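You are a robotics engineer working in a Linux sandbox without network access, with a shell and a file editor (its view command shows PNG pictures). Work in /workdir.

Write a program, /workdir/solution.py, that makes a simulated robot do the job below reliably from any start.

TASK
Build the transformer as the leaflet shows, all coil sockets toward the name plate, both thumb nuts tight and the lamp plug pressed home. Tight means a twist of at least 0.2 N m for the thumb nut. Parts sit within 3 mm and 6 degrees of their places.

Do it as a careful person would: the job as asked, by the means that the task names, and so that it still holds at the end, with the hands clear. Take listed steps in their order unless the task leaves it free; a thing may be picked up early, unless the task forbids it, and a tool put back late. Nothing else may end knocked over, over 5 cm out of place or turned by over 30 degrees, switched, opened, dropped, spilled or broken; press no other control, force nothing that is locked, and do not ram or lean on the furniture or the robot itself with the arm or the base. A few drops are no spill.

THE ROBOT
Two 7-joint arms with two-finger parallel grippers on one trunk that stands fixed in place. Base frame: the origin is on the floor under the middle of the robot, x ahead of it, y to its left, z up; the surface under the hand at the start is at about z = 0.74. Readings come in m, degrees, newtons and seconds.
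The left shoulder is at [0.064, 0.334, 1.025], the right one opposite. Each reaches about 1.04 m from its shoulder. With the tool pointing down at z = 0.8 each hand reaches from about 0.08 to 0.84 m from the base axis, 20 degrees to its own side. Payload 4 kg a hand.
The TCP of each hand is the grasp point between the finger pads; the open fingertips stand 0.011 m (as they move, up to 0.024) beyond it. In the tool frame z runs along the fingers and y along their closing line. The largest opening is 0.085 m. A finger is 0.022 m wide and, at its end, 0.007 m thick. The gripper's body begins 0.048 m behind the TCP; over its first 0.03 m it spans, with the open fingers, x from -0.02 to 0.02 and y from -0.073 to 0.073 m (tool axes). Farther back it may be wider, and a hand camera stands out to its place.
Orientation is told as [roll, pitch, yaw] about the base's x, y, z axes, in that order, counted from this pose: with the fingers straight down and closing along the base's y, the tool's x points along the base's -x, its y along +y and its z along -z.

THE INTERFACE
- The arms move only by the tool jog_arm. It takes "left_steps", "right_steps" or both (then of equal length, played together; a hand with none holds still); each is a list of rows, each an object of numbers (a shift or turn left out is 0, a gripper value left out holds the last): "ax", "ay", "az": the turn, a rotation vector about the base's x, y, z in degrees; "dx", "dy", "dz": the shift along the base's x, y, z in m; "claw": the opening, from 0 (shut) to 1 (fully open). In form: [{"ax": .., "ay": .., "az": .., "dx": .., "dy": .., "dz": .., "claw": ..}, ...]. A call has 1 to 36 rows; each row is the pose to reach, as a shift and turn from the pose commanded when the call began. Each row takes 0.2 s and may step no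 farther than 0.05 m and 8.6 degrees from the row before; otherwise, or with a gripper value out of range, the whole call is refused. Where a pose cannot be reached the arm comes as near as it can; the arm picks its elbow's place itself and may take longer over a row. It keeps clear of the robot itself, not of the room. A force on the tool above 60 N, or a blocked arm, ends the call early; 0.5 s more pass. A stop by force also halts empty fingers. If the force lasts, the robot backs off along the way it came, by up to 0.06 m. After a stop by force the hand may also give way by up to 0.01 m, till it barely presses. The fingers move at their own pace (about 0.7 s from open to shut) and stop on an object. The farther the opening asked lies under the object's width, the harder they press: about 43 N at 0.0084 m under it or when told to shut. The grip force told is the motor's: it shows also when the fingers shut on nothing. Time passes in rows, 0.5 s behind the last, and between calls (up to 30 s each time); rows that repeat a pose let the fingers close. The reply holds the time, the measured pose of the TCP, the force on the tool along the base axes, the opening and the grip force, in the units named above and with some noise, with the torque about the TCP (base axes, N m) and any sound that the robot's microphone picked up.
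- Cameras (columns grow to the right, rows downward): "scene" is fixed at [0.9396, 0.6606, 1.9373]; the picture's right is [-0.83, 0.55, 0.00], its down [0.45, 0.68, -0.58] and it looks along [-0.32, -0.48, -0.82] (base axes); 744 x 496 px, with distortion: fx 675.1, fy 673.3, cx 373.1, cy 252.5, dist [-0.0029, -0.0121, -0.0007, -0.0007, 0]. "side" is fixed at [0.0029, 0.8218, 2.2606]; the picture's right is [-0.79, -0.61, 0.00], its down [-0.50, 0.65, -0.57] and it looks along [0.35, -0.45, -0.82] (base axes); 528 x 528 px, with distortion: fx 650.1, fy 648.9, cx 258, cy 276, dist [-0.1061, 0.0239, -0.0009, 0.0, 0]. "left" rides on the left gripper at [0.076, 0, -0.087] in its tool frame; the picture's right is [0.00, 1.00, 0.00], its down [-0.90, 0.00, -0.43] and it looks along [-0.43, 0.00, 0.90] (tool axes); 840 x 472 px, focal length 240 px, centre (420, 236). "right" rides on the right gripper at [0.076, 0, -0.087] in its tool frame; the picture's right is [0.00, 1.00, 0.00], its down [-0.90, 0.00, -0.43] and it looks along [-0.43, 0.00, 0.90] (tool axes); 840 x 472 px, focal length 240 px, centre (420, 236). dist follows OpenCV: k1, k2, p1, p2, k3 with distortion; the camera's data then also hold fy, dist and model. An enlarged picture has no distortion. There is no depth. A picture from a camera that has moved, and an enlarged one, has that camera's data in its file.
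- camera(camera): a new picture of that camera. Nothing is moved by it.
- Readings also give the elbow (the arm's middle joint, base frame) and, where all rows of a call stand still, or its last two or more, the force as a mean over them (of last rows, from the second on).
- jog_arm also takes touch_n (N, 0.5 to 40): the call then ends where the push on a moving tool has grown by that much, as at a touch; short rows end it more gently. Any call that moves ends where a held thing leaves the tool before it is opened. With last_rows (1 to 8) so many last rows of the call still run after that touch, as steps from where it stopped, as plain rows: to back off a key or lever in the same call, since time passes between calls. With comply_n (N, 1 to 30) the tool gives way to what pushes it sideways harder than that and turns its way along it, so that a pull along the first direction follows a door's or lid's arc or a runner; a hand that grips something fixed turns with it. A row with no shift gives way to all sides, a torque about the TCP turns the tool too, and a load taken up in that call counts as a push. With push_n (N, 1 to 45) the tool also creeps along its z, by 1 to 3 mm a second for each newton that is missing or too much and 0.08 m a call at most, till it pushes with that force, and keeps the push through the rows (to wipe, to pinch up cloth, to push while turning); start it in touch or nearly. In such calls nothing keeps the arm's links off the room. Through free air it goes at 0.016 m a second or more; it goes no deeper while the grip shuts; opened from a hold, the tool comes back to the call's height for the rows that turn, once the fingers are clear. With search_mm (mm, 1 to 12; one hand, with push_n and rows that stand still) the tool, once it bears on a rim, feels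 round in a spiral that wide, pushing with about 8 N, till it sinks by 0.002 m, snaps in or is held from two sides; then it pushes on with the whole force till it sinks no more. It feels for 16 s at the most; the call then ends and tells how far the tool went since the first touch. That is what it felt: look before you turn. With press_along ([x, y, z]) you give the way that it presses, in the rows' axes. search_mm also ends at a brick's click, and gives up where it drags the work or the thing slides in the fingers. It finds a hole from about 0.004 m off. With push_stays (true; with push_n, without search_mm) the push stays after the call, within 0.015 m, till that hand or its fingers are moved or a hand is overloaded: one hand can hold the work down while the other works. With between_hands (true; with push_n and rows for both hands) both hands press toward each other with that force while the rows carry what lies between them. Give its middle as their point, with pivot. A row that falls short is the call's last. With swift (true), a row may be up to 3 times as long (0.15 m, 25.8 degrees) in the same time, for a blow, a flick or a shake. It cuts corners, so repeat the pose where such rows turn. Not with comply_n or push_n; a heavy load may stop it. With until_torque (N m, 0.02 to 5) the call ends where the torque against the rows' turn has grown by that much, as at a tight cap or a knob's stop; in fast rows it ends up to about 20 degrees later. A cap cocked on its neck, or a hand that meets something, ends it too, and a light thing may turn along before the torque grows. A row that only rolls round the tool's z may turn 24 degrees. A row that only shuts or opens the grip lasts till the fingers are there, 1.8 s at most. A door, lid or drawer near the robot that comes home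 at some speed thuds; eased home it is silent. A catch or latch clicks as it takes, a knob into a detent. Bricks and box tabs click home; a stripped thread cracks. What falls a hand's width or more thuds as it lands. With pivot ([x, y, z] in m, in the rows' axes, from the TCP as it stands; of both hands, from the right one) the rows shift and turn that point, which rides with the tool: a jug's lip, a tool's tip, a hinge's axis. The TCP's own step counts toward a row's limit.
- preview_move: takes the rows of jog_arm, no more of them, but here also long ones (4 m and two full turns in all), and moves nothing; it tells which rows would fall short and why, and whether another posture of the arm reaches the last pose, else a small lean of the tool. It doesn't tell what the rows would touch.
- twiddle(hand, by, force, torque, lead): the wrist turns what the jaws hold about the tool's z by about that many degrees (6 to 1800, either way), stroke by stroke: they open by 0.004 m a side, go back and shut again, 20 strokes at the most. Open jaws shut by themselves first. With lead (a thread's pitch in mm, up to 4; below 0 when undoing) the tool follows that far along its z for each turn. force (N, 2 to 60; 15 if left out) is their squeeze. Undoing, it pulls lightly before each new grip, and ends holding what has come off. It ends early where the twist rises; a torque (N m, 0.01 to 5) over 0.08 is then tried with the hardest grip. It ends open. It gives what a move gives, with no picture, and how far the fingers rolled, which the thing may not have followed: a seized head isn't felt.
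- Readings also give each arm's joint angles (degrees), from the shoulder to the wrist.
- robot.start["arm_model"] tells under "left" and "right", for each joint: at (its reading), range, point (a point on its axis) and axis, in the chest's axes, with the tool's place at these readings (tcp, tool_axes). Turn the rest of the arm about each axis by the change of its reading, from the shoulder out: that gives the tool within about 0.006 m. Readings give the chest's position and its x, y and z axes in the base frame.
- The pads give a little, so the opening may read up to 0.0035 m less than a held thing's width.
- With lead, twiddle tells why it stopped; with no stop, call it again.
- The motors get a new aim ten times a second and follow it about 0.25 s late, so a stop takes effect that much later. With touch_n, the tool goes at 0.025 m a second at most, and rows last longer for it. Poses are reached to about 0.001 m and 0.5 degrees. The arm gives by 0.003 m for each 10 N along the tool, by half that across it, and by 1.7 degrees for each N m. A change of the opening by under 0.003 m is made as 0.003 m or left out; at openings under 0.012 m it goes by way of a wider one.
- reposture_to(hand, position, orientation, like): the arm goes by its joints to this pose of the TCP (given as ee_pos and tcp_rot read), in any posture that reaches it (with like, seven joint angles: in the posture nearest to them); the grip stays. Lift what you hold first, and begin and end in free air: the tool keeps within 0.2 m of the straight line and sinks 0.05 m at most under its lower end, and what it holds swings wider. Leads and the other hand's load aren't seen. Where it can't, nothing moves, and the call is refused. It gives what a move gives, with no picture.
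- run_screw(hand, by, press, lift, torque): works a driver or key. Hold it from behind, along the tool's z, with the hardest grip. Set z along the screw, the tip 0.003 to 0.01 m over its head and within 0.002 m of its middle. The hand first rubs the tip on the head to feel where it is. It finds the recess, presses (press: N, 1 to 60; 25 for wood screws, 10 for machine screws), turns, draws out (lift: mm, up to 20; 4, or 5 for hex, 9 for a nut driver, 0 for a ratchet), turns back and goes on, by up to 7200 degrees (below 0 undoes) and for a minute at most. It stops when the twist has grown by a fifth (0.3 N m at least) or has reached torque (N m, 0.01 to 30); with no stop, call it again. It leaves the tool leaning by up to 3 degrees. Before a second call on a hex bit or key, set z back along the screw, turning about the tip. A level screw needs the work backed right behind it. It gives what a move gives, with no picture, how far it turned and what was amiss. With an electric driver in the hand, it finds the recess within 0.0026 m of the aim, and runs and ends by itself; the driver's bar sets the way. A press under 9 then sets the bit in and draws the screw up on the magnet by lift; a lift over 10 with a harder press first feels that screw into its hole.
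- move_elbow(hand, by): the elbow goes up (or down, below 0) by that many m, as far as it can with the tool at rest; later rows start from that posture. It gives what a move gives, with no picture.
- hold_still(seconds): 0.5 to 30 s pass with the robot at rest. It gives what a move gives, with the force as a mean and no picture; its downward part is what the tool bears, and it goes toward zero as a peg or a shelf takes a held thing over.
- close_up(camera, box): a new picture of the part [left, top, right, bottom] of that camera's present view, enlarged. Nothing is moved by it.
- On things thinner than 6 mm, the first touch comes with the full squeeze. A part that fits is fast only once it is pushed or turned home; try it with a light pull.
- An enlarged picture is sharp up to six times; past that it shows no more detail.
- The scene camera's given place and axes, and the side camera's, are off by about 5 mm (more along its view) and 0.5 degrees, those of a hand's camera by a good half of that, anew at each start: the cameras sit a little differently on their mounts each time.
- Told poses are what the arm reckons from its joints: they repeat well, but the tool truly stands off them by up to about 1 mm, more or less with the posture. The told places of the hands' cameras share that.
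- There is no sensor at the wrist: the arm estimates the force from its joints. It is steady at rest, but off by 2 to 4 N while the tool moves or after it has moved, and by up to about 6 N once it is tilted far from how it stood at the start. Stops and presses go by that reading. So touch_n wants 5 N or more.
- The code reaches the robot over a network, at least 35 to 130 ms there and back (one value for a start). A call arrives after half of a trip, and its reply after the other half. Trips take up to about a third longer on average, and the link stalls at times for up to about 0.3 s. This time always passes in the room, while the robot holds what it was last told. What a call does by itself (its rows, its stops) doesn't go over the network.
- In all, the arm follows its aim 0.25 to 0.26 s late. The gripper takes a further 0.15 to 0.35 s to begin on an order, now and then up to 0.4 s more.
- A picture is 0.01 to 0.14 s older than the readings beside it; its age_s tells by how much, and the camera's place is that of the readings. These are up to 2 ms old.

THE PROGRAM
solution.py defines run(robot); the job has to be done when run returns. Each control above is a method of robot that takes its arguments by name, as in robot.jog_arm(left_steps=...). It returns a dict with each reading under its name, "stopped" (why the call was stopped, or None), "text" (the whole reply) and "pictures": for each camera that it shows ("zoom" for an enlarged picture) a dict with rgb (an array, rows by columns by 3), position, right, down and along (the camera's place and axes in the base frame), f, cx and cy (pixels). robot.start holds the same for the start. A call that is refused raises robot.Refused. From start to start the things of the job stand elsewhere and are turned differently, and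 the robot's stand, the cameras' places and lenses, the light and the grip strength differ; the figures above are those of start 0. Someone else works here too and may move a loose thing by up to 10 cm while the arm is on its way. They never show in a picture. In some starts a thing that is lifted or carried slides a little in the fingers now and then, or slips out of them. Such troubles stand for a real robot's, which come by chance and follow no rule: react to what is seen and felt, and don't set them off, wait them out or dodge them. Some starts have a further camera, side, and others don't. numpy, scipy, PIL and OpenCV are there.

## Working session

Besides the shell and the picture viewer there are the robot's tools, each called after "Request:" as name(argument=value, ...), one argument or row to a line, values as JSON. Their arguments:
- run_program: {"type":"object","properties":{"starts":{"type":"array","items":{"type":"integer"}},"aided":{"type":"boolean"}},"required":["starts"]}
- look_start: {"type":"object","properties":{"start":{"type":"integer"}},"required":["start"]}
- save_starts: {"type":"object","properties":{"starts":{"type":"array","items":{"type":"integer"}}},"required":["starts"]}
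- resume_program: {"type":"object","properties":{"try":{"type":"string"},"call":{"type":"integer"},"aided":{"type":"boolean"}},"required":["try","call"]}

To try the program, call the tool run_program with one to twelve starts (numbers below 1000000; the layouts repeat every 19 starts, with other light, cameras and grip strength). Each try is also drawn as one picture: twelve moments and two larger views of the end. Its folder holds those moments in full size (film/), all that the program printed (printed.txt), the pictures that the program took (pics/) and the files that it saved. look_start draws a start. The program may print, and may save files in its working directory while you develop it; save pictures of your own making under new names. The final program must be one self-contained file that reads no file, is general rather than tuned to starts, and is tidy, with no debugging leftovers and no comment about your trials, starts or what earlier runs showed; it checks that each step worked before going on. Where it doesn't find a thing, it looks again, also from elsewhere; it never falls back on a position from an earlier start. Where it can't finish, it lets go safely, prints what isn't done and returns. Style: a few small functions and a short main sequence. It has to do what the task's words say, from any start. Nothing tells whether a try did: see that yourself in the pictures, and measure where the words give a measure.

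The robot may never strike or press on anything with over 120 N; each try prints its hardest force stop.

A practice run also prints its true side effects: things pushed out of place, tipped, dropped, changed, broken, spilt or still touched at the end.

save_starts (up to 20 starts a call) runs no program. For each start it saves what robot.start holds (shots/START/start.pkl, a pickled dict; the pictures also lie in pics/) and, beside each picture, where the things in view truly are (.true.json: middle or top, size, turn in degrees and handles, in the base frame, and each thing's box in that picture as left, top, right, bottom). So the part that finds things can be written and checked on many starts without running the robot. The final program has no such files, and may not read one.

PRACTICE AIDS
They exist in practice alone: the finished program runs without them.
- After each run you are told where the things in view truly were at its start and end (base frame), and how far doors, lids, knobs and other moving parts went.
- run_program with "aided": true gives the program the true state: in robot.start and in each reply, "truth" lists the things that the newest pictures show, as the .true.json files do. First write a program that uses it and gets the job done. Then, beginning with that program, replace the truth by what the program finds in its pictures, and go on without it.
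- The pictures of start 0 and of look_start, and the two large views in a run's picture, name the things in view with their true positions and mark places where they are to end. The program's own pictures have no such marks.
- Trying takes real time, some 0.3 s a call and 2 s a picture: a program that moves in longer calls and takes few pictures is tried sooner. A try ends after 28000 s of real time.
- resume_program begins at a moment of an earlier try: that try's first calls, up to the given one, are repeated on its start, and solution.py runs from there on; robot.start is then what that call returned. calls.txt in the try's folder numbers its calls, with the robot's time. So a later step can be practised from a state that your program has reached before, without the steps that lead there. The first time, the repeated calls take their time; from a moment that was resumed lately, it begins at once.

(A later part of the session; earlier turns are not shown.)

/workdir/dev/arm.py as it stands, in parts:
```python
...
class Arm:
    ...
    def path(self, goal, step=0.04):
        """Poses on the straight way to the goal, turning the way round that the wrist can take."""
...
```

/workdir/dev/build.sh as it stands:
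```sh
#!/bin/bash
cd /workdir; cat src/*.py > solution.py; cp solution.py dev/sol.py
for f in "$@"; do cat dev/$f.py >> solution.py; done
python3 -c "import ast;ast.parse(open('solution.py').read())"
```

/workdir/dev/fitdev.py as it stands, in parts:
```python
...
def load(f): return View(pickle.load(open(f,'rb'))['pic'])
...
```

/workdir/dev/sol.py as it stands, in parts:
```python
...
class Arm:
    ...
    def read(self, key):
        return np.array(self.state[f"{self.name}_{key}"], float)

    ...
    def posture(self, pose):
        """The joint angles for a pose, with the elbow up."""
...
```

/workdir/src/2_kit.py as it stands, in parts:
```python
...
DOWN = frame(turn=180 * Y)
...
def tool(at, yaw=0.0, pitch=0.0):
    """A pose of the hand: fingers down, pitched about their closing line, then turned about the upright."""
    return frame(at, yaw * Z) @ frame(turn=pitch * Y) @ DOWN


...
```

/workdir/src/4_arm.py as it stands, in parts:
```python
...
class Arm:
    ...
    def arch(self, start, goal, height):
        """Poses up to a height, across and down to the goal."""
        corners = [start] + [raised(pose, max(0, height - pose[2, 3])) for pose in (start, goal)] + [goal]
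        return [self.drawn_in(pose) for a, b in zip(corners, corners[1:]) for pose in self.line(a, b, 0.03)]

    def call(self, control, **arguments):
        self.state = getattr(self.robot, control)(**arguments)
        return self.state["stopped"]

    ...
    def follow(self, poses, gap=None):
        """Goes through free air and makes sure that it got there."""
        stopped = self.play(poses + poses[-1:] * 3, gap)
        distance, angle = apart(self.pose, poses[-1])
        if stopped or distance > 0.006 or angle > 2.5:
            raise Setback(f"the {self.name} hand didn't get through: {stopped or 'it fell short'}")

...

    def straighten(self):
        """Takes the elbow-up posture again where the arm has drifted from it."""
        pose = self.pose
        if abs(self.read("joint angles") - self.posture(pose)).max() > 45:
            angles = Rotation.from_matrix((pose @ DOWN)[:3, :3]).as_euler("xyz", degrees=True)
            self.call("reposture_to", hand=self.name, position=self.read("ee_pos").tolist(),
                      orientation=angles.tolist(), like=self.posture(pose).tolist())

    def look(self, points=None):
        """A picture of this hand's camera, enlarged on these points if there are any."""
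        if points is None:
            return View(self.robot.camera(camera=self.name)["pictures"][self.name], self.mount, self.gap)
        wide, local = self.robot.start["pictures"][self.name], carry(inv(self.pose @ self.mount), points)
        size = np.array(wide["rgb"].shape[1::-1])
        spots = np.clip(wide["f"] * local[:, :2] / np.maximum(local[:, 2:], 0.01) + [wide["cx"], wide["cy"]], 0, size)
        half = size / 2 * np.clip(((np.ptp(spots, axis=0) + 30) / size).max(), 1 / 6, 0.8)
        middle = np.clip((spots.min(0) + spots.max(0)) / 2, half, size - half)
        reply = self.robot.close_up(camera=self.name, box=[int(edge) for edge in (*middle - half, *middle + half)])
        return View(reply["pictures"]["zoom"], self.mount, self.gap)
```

View /workdir/start0/pics/000_scene.png

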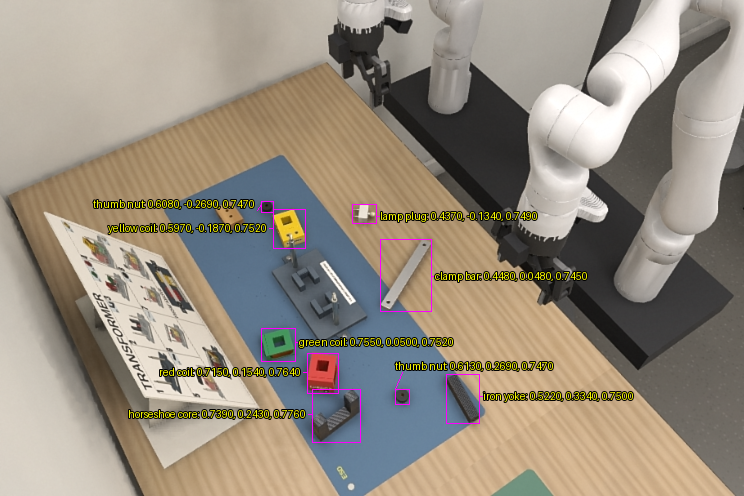

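Request:
run_program(
  starts=[0,1,4,8,12,14],
)

```text
start 0: the program crashed; ended at 4 s after 2 calls; force stops 0; side effects: none; picture: runs/008_start0/film.png
truly, at the start (base frame, m): horseshoe core middle [0.739, 0.243, 0.776], turned -174.0 degrees; red coil middle [0.715, 0.154, 0.764], turned 140.0 degrees; green coil middle [0.755, 0.05, 0.752], turned 74.0 degrees; yellow coil middle [0.597, -0.187, 0.752], turned 168.0 degrees; iron yoke middle [0.522, 0.334, 0.75], turned 81.0 degrees; clamp bar middle [0.448, 0.048, 0.745], turned -152.0 degrees; thumb nut middle [0.613, 0.269, 0.747], turned -151.0 degrees; thumb nut middle [0.608, -0.269, 0.747], turned 101.0 degrees; lamp plug middle [0.437, -0.134, 0.749], turned -129.0 degrees; blue resistor middle [0.537, 0.607, 0.765], turned -90.0 degrees; white link plug middle [0.599, 0.607, 0.765], turned -90.0 degrees
truly, at the end (base frame, m): horseshoe core middle [0.739, 0.243, 0.776], turned -174.0 degrees; red coil middle [0.715, 0.154, 0.764], turned 140.0 degrees; green coil middle [0.755, 0.05, 0.752], turned 74.0 degrees; yellow coil middle [0.597, -0.187, 0.752], turned 168.0 degrees; iron yoke middle [0.522, 0.334, 0.75], turned 81.0 degrees; clamp bar middle [0.448, 0.048, 0.745], turned -152.0 degrees; thumb nut middle [0.613, 0.269, 0.747], turned -151.0 degrees; thumb nut middle [0.608, -0.269, 0.747], turned 101.0 degrees; lamp plug middle [0.437, -0.134, 0.749], turned -129.0 degrees; blue resistor middle [0.537, 0.607, 0.765], turned -90.0 degrees; white link plug middle [0.599, 0.607, 0.765], turned -90.0 degrees
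Traceback (most recent call last):
  File "solution.py", line 580, in run
    trav(L,L.home)
    ~~~~^^^^^^^^^^
  File "solution.py", line 579, in trav
    a.follow(a.arch(a.pose,T,1.0)); a.straighten()
    ~~~~~~~~^^^^^^^^^^^^^^^^^^^^^^
  File "solution.py", line 547, in follow
    raise Setback(f"the {self.name} hand didn't get through: {stopped or 'it fell short'}")
<run_path>.Setback: the left hand didn't get through: it fell short

start 1: the program ran to its end; ended at 35 s after 15 calls; force stops 0; side effects: none; picture: runs/008_start1/film.png
truly, at the start (base frame, m): horseshoe core middle [0.771, 0.247, 0.776], turned -102.0 degrees; red coil middle [0.734, -0.102, 0.764], turned 105.0 degrees; green coil middle [0.666, -0.333, 0.752], turned -83.0 degrees; yellow coil middle [0.555, -0.224, 0.752], turned -178.0 degrees; iron yoke middle [0.571, 0.213, 0.75], turned -70.0 degrees; clamp bar middle [0.419, 0.047, 0.745], turned 41.0 degrees; thumb nut middle [0.73, 0.414, 0.747], turned -146.0 degrees; thumb nut middle [0.771, 0.071, 0.747], turned -164.0 degrees; lamp plug middle [0.66, -0.102, 0.749], turned 27.0 degrees
truly, at the end (base frame, m): horseshoe core middle [0.771, 0.247, 0.776], turned -102.0 degrees; red coil middle [0.734, -0.102, 0.764], turned 105.0 degrees; green coil middle [0.666, -0.333, 0.752], turned -83.0 degrees; yellow coil middle [0.555, -0.224, 0.752], turned -178.0 degrees; iron yoke middle [0.571, 0.213, 0.75], turned -70.0 degrees; clamp bar middle [0.419, 0.047, 0.745], turned 41.0 degrees; thumb nut middle [0.73, 0.414, 0.747], turned -146.0 degrees; thumb nut middle [0.771, 0.071, 0.747], turned -164.0 degrees; lamp plug middle [0.66, -0.102, 0.749], turned 27.0 degrees; blue resistor middle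 [0.537, 0.657, 0.765], turned -90.0 degrees; white link plug middle [0.599, 0.657, 0.765], turned -90.0 degrees

start 4: the program ran to its end; ended at 38 s after 16 calls; force stops 0; side effects: none; picture: runs/008_start4/film.png
truly, at the start (base frame, m): horseshoe core middle [0.606, 0.326, 0.776], turned 36.0 degrees; red coil middle [0.631, 0.429, 0.764], turned 10.0 degrees; green coil middle [0.533, 0.215, 0.752], turned -1.0 degrees; yellow coil middle [0.487, -0.087, 0.752], turned -106.0 degrees; iron yoke middle [0.775, 0.228, 0.75], turned -9.0 degrees; clamp bar middle [0.761, -0.027, 0.745], turned 111.0 degrees; thumb nut middle [0.496, 0.312, 0.747], turned 50.0 degrees; thumb nut middle [0.468, -0.184, 0.747], turned -11.0 degrees; lamp plug middle [0.544, -0.307, 0.749], turned -110.0 degrees; lamp holder middle [0.69, -0.24, 0.75], turned -90.0 degrees; blue resistor middle [0.537, 0.657, 0.765], turned -90.0 degrees
truly, at the end (base frame, m): horseshoe core middle [0.606, 0.326, 0.776], turned 36.0 degrees; red coil middle [0.631, 0.429, 0.764], turned 10.0 degrees; green coil middle [0.533, 0.215, 0.752], turned -1.0 degrees; yellow coil middle [0.487, -0.087, 0.752], turned -106.0 degrees; iron yoke middle [0.775, 0.228, 0.75], turned -9.0 degrees; clamp bar middle [0.761, -0.027, 0.745], turned 111.0 degrees; thumb nut middle [0.496, 0.312, 0.747], turned 50.0 degrees; thumb nut middle [0.468, -0.184, 0.747], turned -11.0 degrees; lamp plug middle [0.544, -0.307, 0.749], turned -110.0 degrees; blue resistor middle [0.537, 0.657, 0.765], turned -90.0 degrees; white link plug middle [0.599, 0.657, 0.765], turned -90.0 degrees

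start 8: the program ran to its end; ended at 36 s after 15 calls; force stops 0; side effects: none; picture: runs/008_start8/film.png
truly, at the start (base frame, m): horseshoe core middle [0.731, 0.135, 0.776], turned 96.0 degrees; red coil middle [0.614, 0.331, 0.764], turned 4.0 degrees; green coil middle [0.761, -0.242, 0.752], turned 61.0 degrees; yellow coil middle [0.643, -0.336, 0.752], turned -105.0 degrees; iron yoke middle [0.546, 0.23, 0.75], turned -52.0 degrees; clamp bar middle [0.445, 0.098, 0.745], turned -19.0 degrees; thumb nut middle [0.805, 0.117, 0.747], turned -115.0 degrees; thumb nut middle [0.756, -0.028, 0.747], turned 165.0 degrees; lamp plug middle [0.563, -0.125, 0.749], turned -35.0 degrees; lamp holder middle [0.69, -0.24, 0.75], turned -90.0 degrees
truly, at the end (base frame, m): horseshoe core middle [0.731, 0.135, 0.776], turned 96.0 degrees; red coil middle [0.614, 0.331, 0.764], turned 4.0 degrees; green coil middle [0.761, -0.242, 0.752], turned 61.0 degrees; yellow coil middle [0.643, -0.336, 0.752], turned -105.0 degrees; iron yoke middle [0.546, 0.23, 0.75], turned -52.0 degrees; clamp bar middle [0.445, 0.098, 0.745], turned -19.0 degrees; thumb nut middle [0.805, 0.117, 0.747], turned -115.0 degrees; thumb nut middle [0.756, -0.028, 0.747], turned 165.0 degrees; lamp plug middle [0.563, -0.125, 0.749], turned -35.0 degrees; blue resistor middle [0.537, 0.657, 0.765], turned -90.0 degrees; white link plug middle [0.599, 0.657, 0.765], turned -90.0 degrees

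start 12: the program crashed; ended at 3 s after 2 calls; force stops 0; side effects: none; picture: runs/008_start12/film.png
truly, at the start (base frame, m): horseshoe core middle [0.707, 0.256, 0.776], turned -76.0 degrees; red coil middle [0.754, 0.109, 0.764], turned 175.0 degrees; green coil middle [0.775, -0.086, 0.752], turned 141.0 degrees; yellow coil middle [0.871, -0.236, 0.752], turned 175.0 degrees; iron yoke middle [0.707, 0.432, 0.75], turned 167.0 degrees; clamp bar middle [0.436, 0.062, 0.745], turned -127.0 degrees; thumb nut middle [0.76, 0.177, 0.747], turned 10.0 degrees; thumb nut middle [0.595, -0.159, 0.747], turned -96.0 degrees; lamp plug middle [0.551, 0.018, 0.749], turned -154.0 degrees; lamp holder middle [0.69, -0.24, 0.75], turned -90.0 degrees
truly, at the end (base frame, m): horseshoe core middle [0.707, 0.256, 0.776], turned -76.0 degrees; red coil middle [0.754, 0.109, 0.764], turned 175.0 degrees; green coil middle [0.775, -0.086, 0.752], turned 141.0 degrees; yellow coil middle [0.871, -0.236, 0.752], turned 175.0 degrees; iron yoke middle [0.707, 0.432, 0.75], turned 167.0 degrees; clamp bar middle [0.436, 0.062, 0.745], turned -127.0 degrees; thumb nut middle [0.76, 0.177, 0.747], turned 10.0 degrees; thumb nut middle [0.595, -0.159, 0.747], turned -96.0 degrees; lamp plug middle [0.551, 0.018, 0.749], turned -154.0 degrees; lamp holder middle [0.69, -0.24, 0.75], turned -90.0 degrees; blue resistor middle [0.537, 0.657, 0.765], turned -90.0 degrees
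Traceback (most recent call last):
  File "solution.py", line 580, in run
    trav(L,L.home)
    ~~~~^^^^^^^^^^
  File "solution.py", line 579, in trav
    a.follow(a.arch(a.pose,T,1.0)); a.straighten()
    ~~~~~~~~^^^^^^^^^^^^^^^^^^^^^^
  File "solution.py", line 547, in follow
    raise Setback(f"the {self.name} hand didn't get through: {stopped or 'it fell short'}")
<run_path>.Setback: the left hand didn't get through: it fell short

start 14: the program ran to its end; ended at 35 s after 15 calls; force stops 0; side effects: none; picture: runs/008_start14/film.png
truly, at the start (base frame, m): horseshoe core middle [0.752, 0.192, 0.776], turned 116.0 degrees; red coil middle [0.546, 0.374, 0.764], turned 42.0 degrees; green coil middle [0.461, -0.22, 0.752], turned -1.0 degrees; yellow coil middle [0.748, -0.054, 0.752], turned -7.0 degrees; iron yoke middle [0.424, 0.129, 0.75], turned -175.0 degrees; clamp bar middle [0.512, 0.073, 0.745], turned -89.0 degrees; thumb nut middle [0.553, 0.258, 0.747], turned 62.0 degrees; thumb nut middle [0.85, -0.227, 0.747], turned -74.0 degrees; lamp plug middle [0.402, 0.0, 0.749], turned -113.0 degrees; lamp holder middle [0.69, -0.24, 0.75], turned -90.0 degrees
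truly, at the end (base frame, m): horseshoe core middle [0.752, 0.192, 0.776], turned 116.0 degrees; red coil middle [0.546, 0.374, 0.764], turned 42.0 degrees; green coil middle [0.461, -0.22, 0.752], turned -1.0 degrees; yellow coil middle [0.748, -0.054, 0.752], turned -7.0 degrees; iron yoke middle [0.424, 0.129, 0.75], turned -175.0 degrees; clamp bar middle [0.512, 0.073, 0.745], turned -89.0 degrees; thumb nut middle [0.553, 0.258, 0.747], turned 62.0 degrees; thumb nut middle [0.85, -0.227, 0.747], turned -74.0 degrees; lamp plug middle [0.402, 0.0, 0.749], turned -113.0 degrees; blue resistor middle [0.537, 0.657, 0.765], turned -90.0 degrees; white link plug middle [0.599, 0.657, 0.765], turned -90.0 degrees
```

```bash
cd /workdir && cat > /tmp/a.py <<'E'
import pickle,sys
sys.path.insert(0,'dev')
from sol import *
class R: pass
for s in range(19):
    r=R(); r.start=pickle.load(open(f'shots/{s}/start.pkl','rb'))
    for n,sd in (('left',1),('right',-1)):
        a=Arm(r,n,sd)
        print(s,n,a.read('ee_pos'),a.read('tcp_rot'),a.read('joint angles'),np.round(a.posture(a.pose)), np.round(a.bias*1000,1))
E
python3 /tmp/a.py
```

```text
0 left [0.4395 0.3189 1.0787] [ 0.   0.  -0.1] [  48.7   13.3   60.    91.4  -11.6   82.  -167.6] [  2.   9.   0.  91.   0.  80. 178.] [-0.9  0.5 -0. ]
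0 right [ 0.4417 -0.1285  1.1214] [ 0.  -0.1 -0.1] [  6.3  18.9 -32.   72.8  10.   91.  143.2] [ 29.  16.   0.  73.   0.  90. 151.] [-0.4 -0.3  0. ]
1 left [0.3866 0.2487 1.1426] [0. 0. 0.] [  3.7   3.4 -10.8  85.4   0.7  91.3 165.5] [ 15.   3.   0.  86.   0.  91. 165.] [ 0.6  0.9 -0.1]
1 right [ 0.4391 -0.1375  1.1304] [ 0.  -0.1  0. ] [  5.6  17.9 -31.3  72.3   9.3  92.2 144.7] [ 28.  16.   0.  73.   0.  92. 152.] [-0.4  0.9 -0.3]
2 left [0.4392 0.1346 1.0691] [0.  0.1 0. ] [  6.   18.7 -29.8  82.3   9.2  81.5 144.1] [ 28.  16.   0.  83.  -0.  81. 152.] [-0.7 -0.   0.3]
2 right [ 0.4096 -0.208   1.1101] [ 0.1 -0.1  0.1] [-29.1  16.5 -64.4  84.9  14.8  87.8 145.2] [ 20.   8.   0.  86.  -0.  86. 160.] [-0.3 -0.4 -0. ]
3 left [0.4453 0.1144 1.1012] [0. 0. 0.] [ 10.   20.1 -28.8  74.3   9.5  87.9 142.4] [ 30.  18.   0.  75.   0.  87. 150.] [-1.2  1.1  0.1]
3 right [ 0.4561 -0.296   1.0573] [ 0.  -0.1  0. ] [-44.   31.2 -79.3  88.7  30.8  85.6 143.9] [  5.  13.   0.  90.   0.  77. 175.] [-0.8  0.1  0.1]
4 left [0.4721 0.3914 1.1261] [ 0.  -0.1  0. ] [  33.7   20.    63.3   77.   -17.8   93.5 -153. ] [  -8.   13.    0.   76.   -0.   90. -172.] [-0.2 -0.8  0.2]
4 right [ 0.4471 -0.1084  1.0384] [ 0.  -0.1  0. ] [  7.7  22.7 -32.7  83.3  12.4  77.5 139. ] [ 30.  20.   0.  84.   0.  76. 150.] [ 0.2 -0.3 -0.3]
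5 left [0.423  0.18   1.0655] [0. 0. 0.] [ -0.6  13.8 -29.4  89.    6.8  79.  150.6] [ 23.  12.   0.  90.   0.  79. 157.] [0.  1.1 0. ]
5 right [ 0.4278 -0.1691  1.0664] [ 0.  -0.1  0. ] [-12.7  19.  -50.2  87.   14.8  80.8 141.7] [ 24.  13.   0.  88.   0.  79. 156.] [-0.3  0.4 -0.2]
6 left [0.4773 0.2598 1.0621] [-0.1 -0.1 -0.1] [-25.2  23.  -51.5  83.8  17.9  81.7 153.5] [ 10.  16.   0.  85.  -0.  79. 170.] [-0.6  0.8 -0.2]
6 right [ 0.4375 -0.142   1.1264] [0. 0. 0.] [  5.4  17.3 -30.3  73.6   8.6  91.4 145.6] [ 27.  15.   0.  74.   0.  91. 153.] [-0.9  0.  -0.1]
7 left [0.4312 0.3314 1.0736] [ 0.  -0.1  0.1] [121.9 -40.8  76.7  93.8  39.8  95.7 135.4] [  -1.    8.    0.   93.   -0.   79. -179.] [-0.3  1.2 -0.2]
7 right [ 0.4461 -0.1105  1.0467] [0. 0. 0.] [  7.7  22.2 -32.3  82.3  11.9  78.9 139.6] [ 30.  19.   0.  83.   0.  78. 150.] [-0.4  0.3 -0.3]
8 left [0.4307 0.1618 1.1124] [-0.1  0.  -0.1] [ -7.4  17.6 -44.8  78.6  12.2  88.7 143.9] [ 25.  13.   0.  79.  -0.  88. 155.] [ 0.7 -0.2 -0.3]
8 right [ 0.4869 -0.2418  1.0625] [ 0.  -0.1  0. ] [-28.3  30.9 -67.2  81.1  28.3  86.3 142.4] [ 12.  18.   0.  82.   0.  80. 168.] [ 0.2  0.8 -0.2]
9 left [0.4906 0.2346 1.0525] [ 0.  -0.1  0.1] [-27.7  33.6 -70.1  81.5  31.4  86.3 139. ] [ 13.  19.   0.  82.   0.  79. 167.] [-0.6 -1.1  0.2]
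9 right [ 0.4325 -0.1571  1.1246] [ 0.  -0.1  0.1] [ -1.7  16.6 -37.3  75.9  10.   90.6 145.7] [ 26.  14.   0.  76.   0.  90. 155.] [ 0.4 -0.6  0. ]
10 left [0.4174 0.1949 1.078 ] [-0.1 -0.1  0.2] [ -2.7  11.8 -28.9  88.9   5.7  80.7 153.2] [ 21.  10.   0.  89.  -0.  80. 159.] [0.5 0.5 0.1]
10 right [ 0.4955 -0.2239  1.0369] [ 0.  -0.1  0. ] [-24.7  33.5 -65.9  82.5  30.5  83.3 139.1] [ 14.  20.   0.  83.   0.  76. 166.] [-0.4  0.2 -0.2]
11 left [0.456  0.2953 1.0557] [0. 0. 0.] [-12.4  13.9 -22.2  89.8   5.4  77.3 169.6] [  6.  13.   0.  90.   0.  77. 174.] [1.4 0.3 0.2]
11 right [ 0.4528 -0.0794  1.0705] [0.  0.  0.1] [ 21.   22.6 -17.7  74.7   6.7  83.7 141.9] [ 33.  22.   0.  75.   0.  83. 147.] [ 0.2  0.9 -0.2]
12 left [0.4248 0.3394 1.1109] [ 0.  -0.1  0. ] [120.5 -39.3  73.5  88.6  38.4 101.4 137.5] [  -2.    6.    0.   88.   -0.   86. -178.] [0.5 1.  0. ]
12 right [ 0.4415 -0.1284  1.0801] [0.  0.  0.1] [  4.9  19.6 -33.   79.7  10.5  83.8 142.6] [ 29.  17.   0.  80.   0.  83. 151.] [-0.3  0.6 -0.2]
13 left [0.4224 0.1819 1.1405] [0.  0.  0.1] [ -7.   14.  -39.2  76.3   8.8  92.7 149. ] [ 23.  11.   0.  77.   0.  92. 157.] [ 0.4  1.  -0.2]
13 right [ 0.4303 -0.1624  1.0643] [0.  0.  0.1] [ -8.2  18.5 -44.7  86.5  13.1  80.3 142.8] [ 25.  14.   0.  87.   0.  79. 155.] [-0.3  0.2  0. ]
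14 left [0.4611 0.2878 1.0573] [0. 0. 0.] [-27.3  18.5 -45.5  88.   13.4  79.  160.7] [  7.  14.   0.  89.   0.  78. 173.] [-0.6  0.4  0.1]
14 right [ 0.449  -0.1002  1.063 ] [ 0.  -0.1  0.1] [ 14.1  21.5 -24.4  78.8   8.8  81.5 141.8] [ 31.  20.   0.  79.   0.  81. 149.] [-0.4 -0.2 -0.3]
15 left [0.4858 0.2433 1.0727] [-0.2  0.   0. ] [-11.6  20.2 -33.4  80.3  10.9  82.6 158.5] [ 12.  17.   0.  81.  -0.  82. 168.] [-0.2 -0.7  0.2]
15 right [ 0.4267 -0.1712  1.1421] [0.  0.  0.1] [ -1.   14.3 -33.2  74.7   7.8  93.1 149.2] [ 24.  12.   0.  75.   0.  93. 156.] [-0.3 -0.3 -0.3]
16 left [0.4368 0.1443 1.0769] [0.  0.  0.1] [ 1.000e-01  1.870e+01 -3.680e+01  8.220e+01  1.110e+01  8.280e+01
  1.431e+02] [ 27.  15.   0.  83.   0.  82. 153.] [0.1 1.  0.4]
16 right [ 0.4293 -0.1638  1.1276] [0.1 0.1 0. ] [ -2.1  15.6 -36.   76.4   8.9  91.  147.1] [ 25.  13.   0.  77.  -0.  90. 155.] [-0.3  0.4  0.3]
17 left [0.4317 0.3302 1.0996] [ 0.  -0.1  0.1] [-54.4  27.4 -84.7  86.3  27.2  90.8 150.7] [  0.   9.   0.  87.   0.  84. 180.] [ 0.2  1.1 -0.2]
17 right [ 0.4368 -0.1429  1.065 ] [ 0.1 -0.1  0. ] [ -2.2  19.7 -40.4  84.   12.8  80.9 141.5] [ 27.  16.   0.  85.  -0.  80. 153.] [-0.3  0.5 -0.4]
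18 left [0.4175 0.1938 1.0815] [ 0.  -0.1  0.1] [-29.7  24.7 -75.3  87.5  23.9  86.1 134.1] [ 21.  10.   0.  89.   0.  81. 159.] [-1.1  0.8  0.2]
18 right [ 0.4427 -0.1236  1.0548] [0. 0. 0.] [  2.7  21.5 -37.3  82.9  13.1  80.  139.6] [ 29.  18.   0.  84.   0.  79. 151.] [-0.8 -0.2 -0.2]
```

```bash
cd /workdir && python3 - <<'E'
import re
s=open('src/4_arm.py').read()
old=s[s.index('    def straighten(self):'):s.index('    def look(self')]
new='''    def straighten(self, goal):
        """Goes to a pose high in free air by the joints, so as to arrive with the elbow up."""
        angles = Rotation.from_matrix((goal @ DOWN)[:3, :3]).as_euler("xyz", degrees=True)
        self.call("reposture_to", hand=self.name, position=(goal[:3, 3] - self.bias).tolist(),
                  orientation=angles.tolist(), like=self.posture(goal).tolist())

'''
s=s.replace(old,new)
open('src/4_arm.py','w').write(s)
E
cat > dev/t_survey.py <<'E'
import pickle
def run(robot):
    L,R=Arm(robot,'left',1),Arm(robot,'right',-1)
    out=[]
    def trav(a,T):
        a.follow(a.arch(a.pose,T,1.0)); print(a.name,a.read('joint angles'),a.posture(a.pose).round(),a.state['t'])
    for a in (L,R):
        a.straighten(a.home); print(a.state['text'])
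    for a in (R,L):
        for T in (tool((0.46,0.17*a.side,1.05),180),tool((0.66,0.17*a.side,1.03),180,15)):
            trav(a,T); p=robot.camera(camera=a.name)['pictures'][a.name]; out.append(('survey',a.name,p))
        for box_ in ([290,230,550,376],):
            p=robot.close_up(camera=a.name,box=box_)['pictures']['zoom']; out.append(('pads',a.name,p))
        trav(a,a.home)
    pickle.dump(out,open('views.pkl','wb'))
E
dev/build.sh t_survey; cat dev/mont.py dev/topng.py; ls runs/008_start1/pics; python3 dev/mont.py /tmp/m.png 2 runs/008_start1/pics/0{0[1-9],1[0-9]}*_{left,right}.png 2>&1 | tail -1
```

```text
import sys
from PIL import Image
# mont.py out cols [r] files...
out=sys.argv[1]; cols=int(sys.argv[2]); fs=sys.argv[3:]; rot=False; sc=1.0
if fs[0]=='r': rot=True; fs=fs[1:]
if fs[0].startswith('s='): sc=float(fs[0][2:]); fs=fs[1:]
ims=[Image.open(f).convert('RGB') for f in fs]
if rot: ims=[i.rotate(180) for i in ims]
if sc!=1: ims=[i.resize((int(i.width*sc),int(i.height*sc)),Image.LANCZOS) for i in ims]
w=max(i.width for i in ims); h=max(i.height for i in ims)
W=Image.new('RGB',(w*cols,h*((len(ims)+cols-1)//cols)))
for j,im in enumerate(ims): W.paste(im,((j%cols)*w,(j//cols)*h))
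W.save(out)
import pickle,cv2,glob,sys
for f in glob.glob(sys.argv[1]+'/*.pkl'):
    d=pickle.load(open(f,'rb'))
    if isinstance(d,dict) and 'pic' in d: cv2.imwrite(f[:-3]+'png',d['pic']['rgb'][:,:,::-1])
000_left.json
000_left.png
000_right.json
000_right.png
000_scene.json
000_scene.png
000_side.json
000_side.png
007_right.json
007_right.png
009_right.json
009_right.png
010_zoom.json
010_zoom.png
014_left.json
014_left.png
017_left.json
017_left.png
018_zoom.json
018_zoom.png
FileNotFoundError: [Errno 2] No such file or directory: 'runs/008_start1/pics/00[1-9]*_left.png'
```

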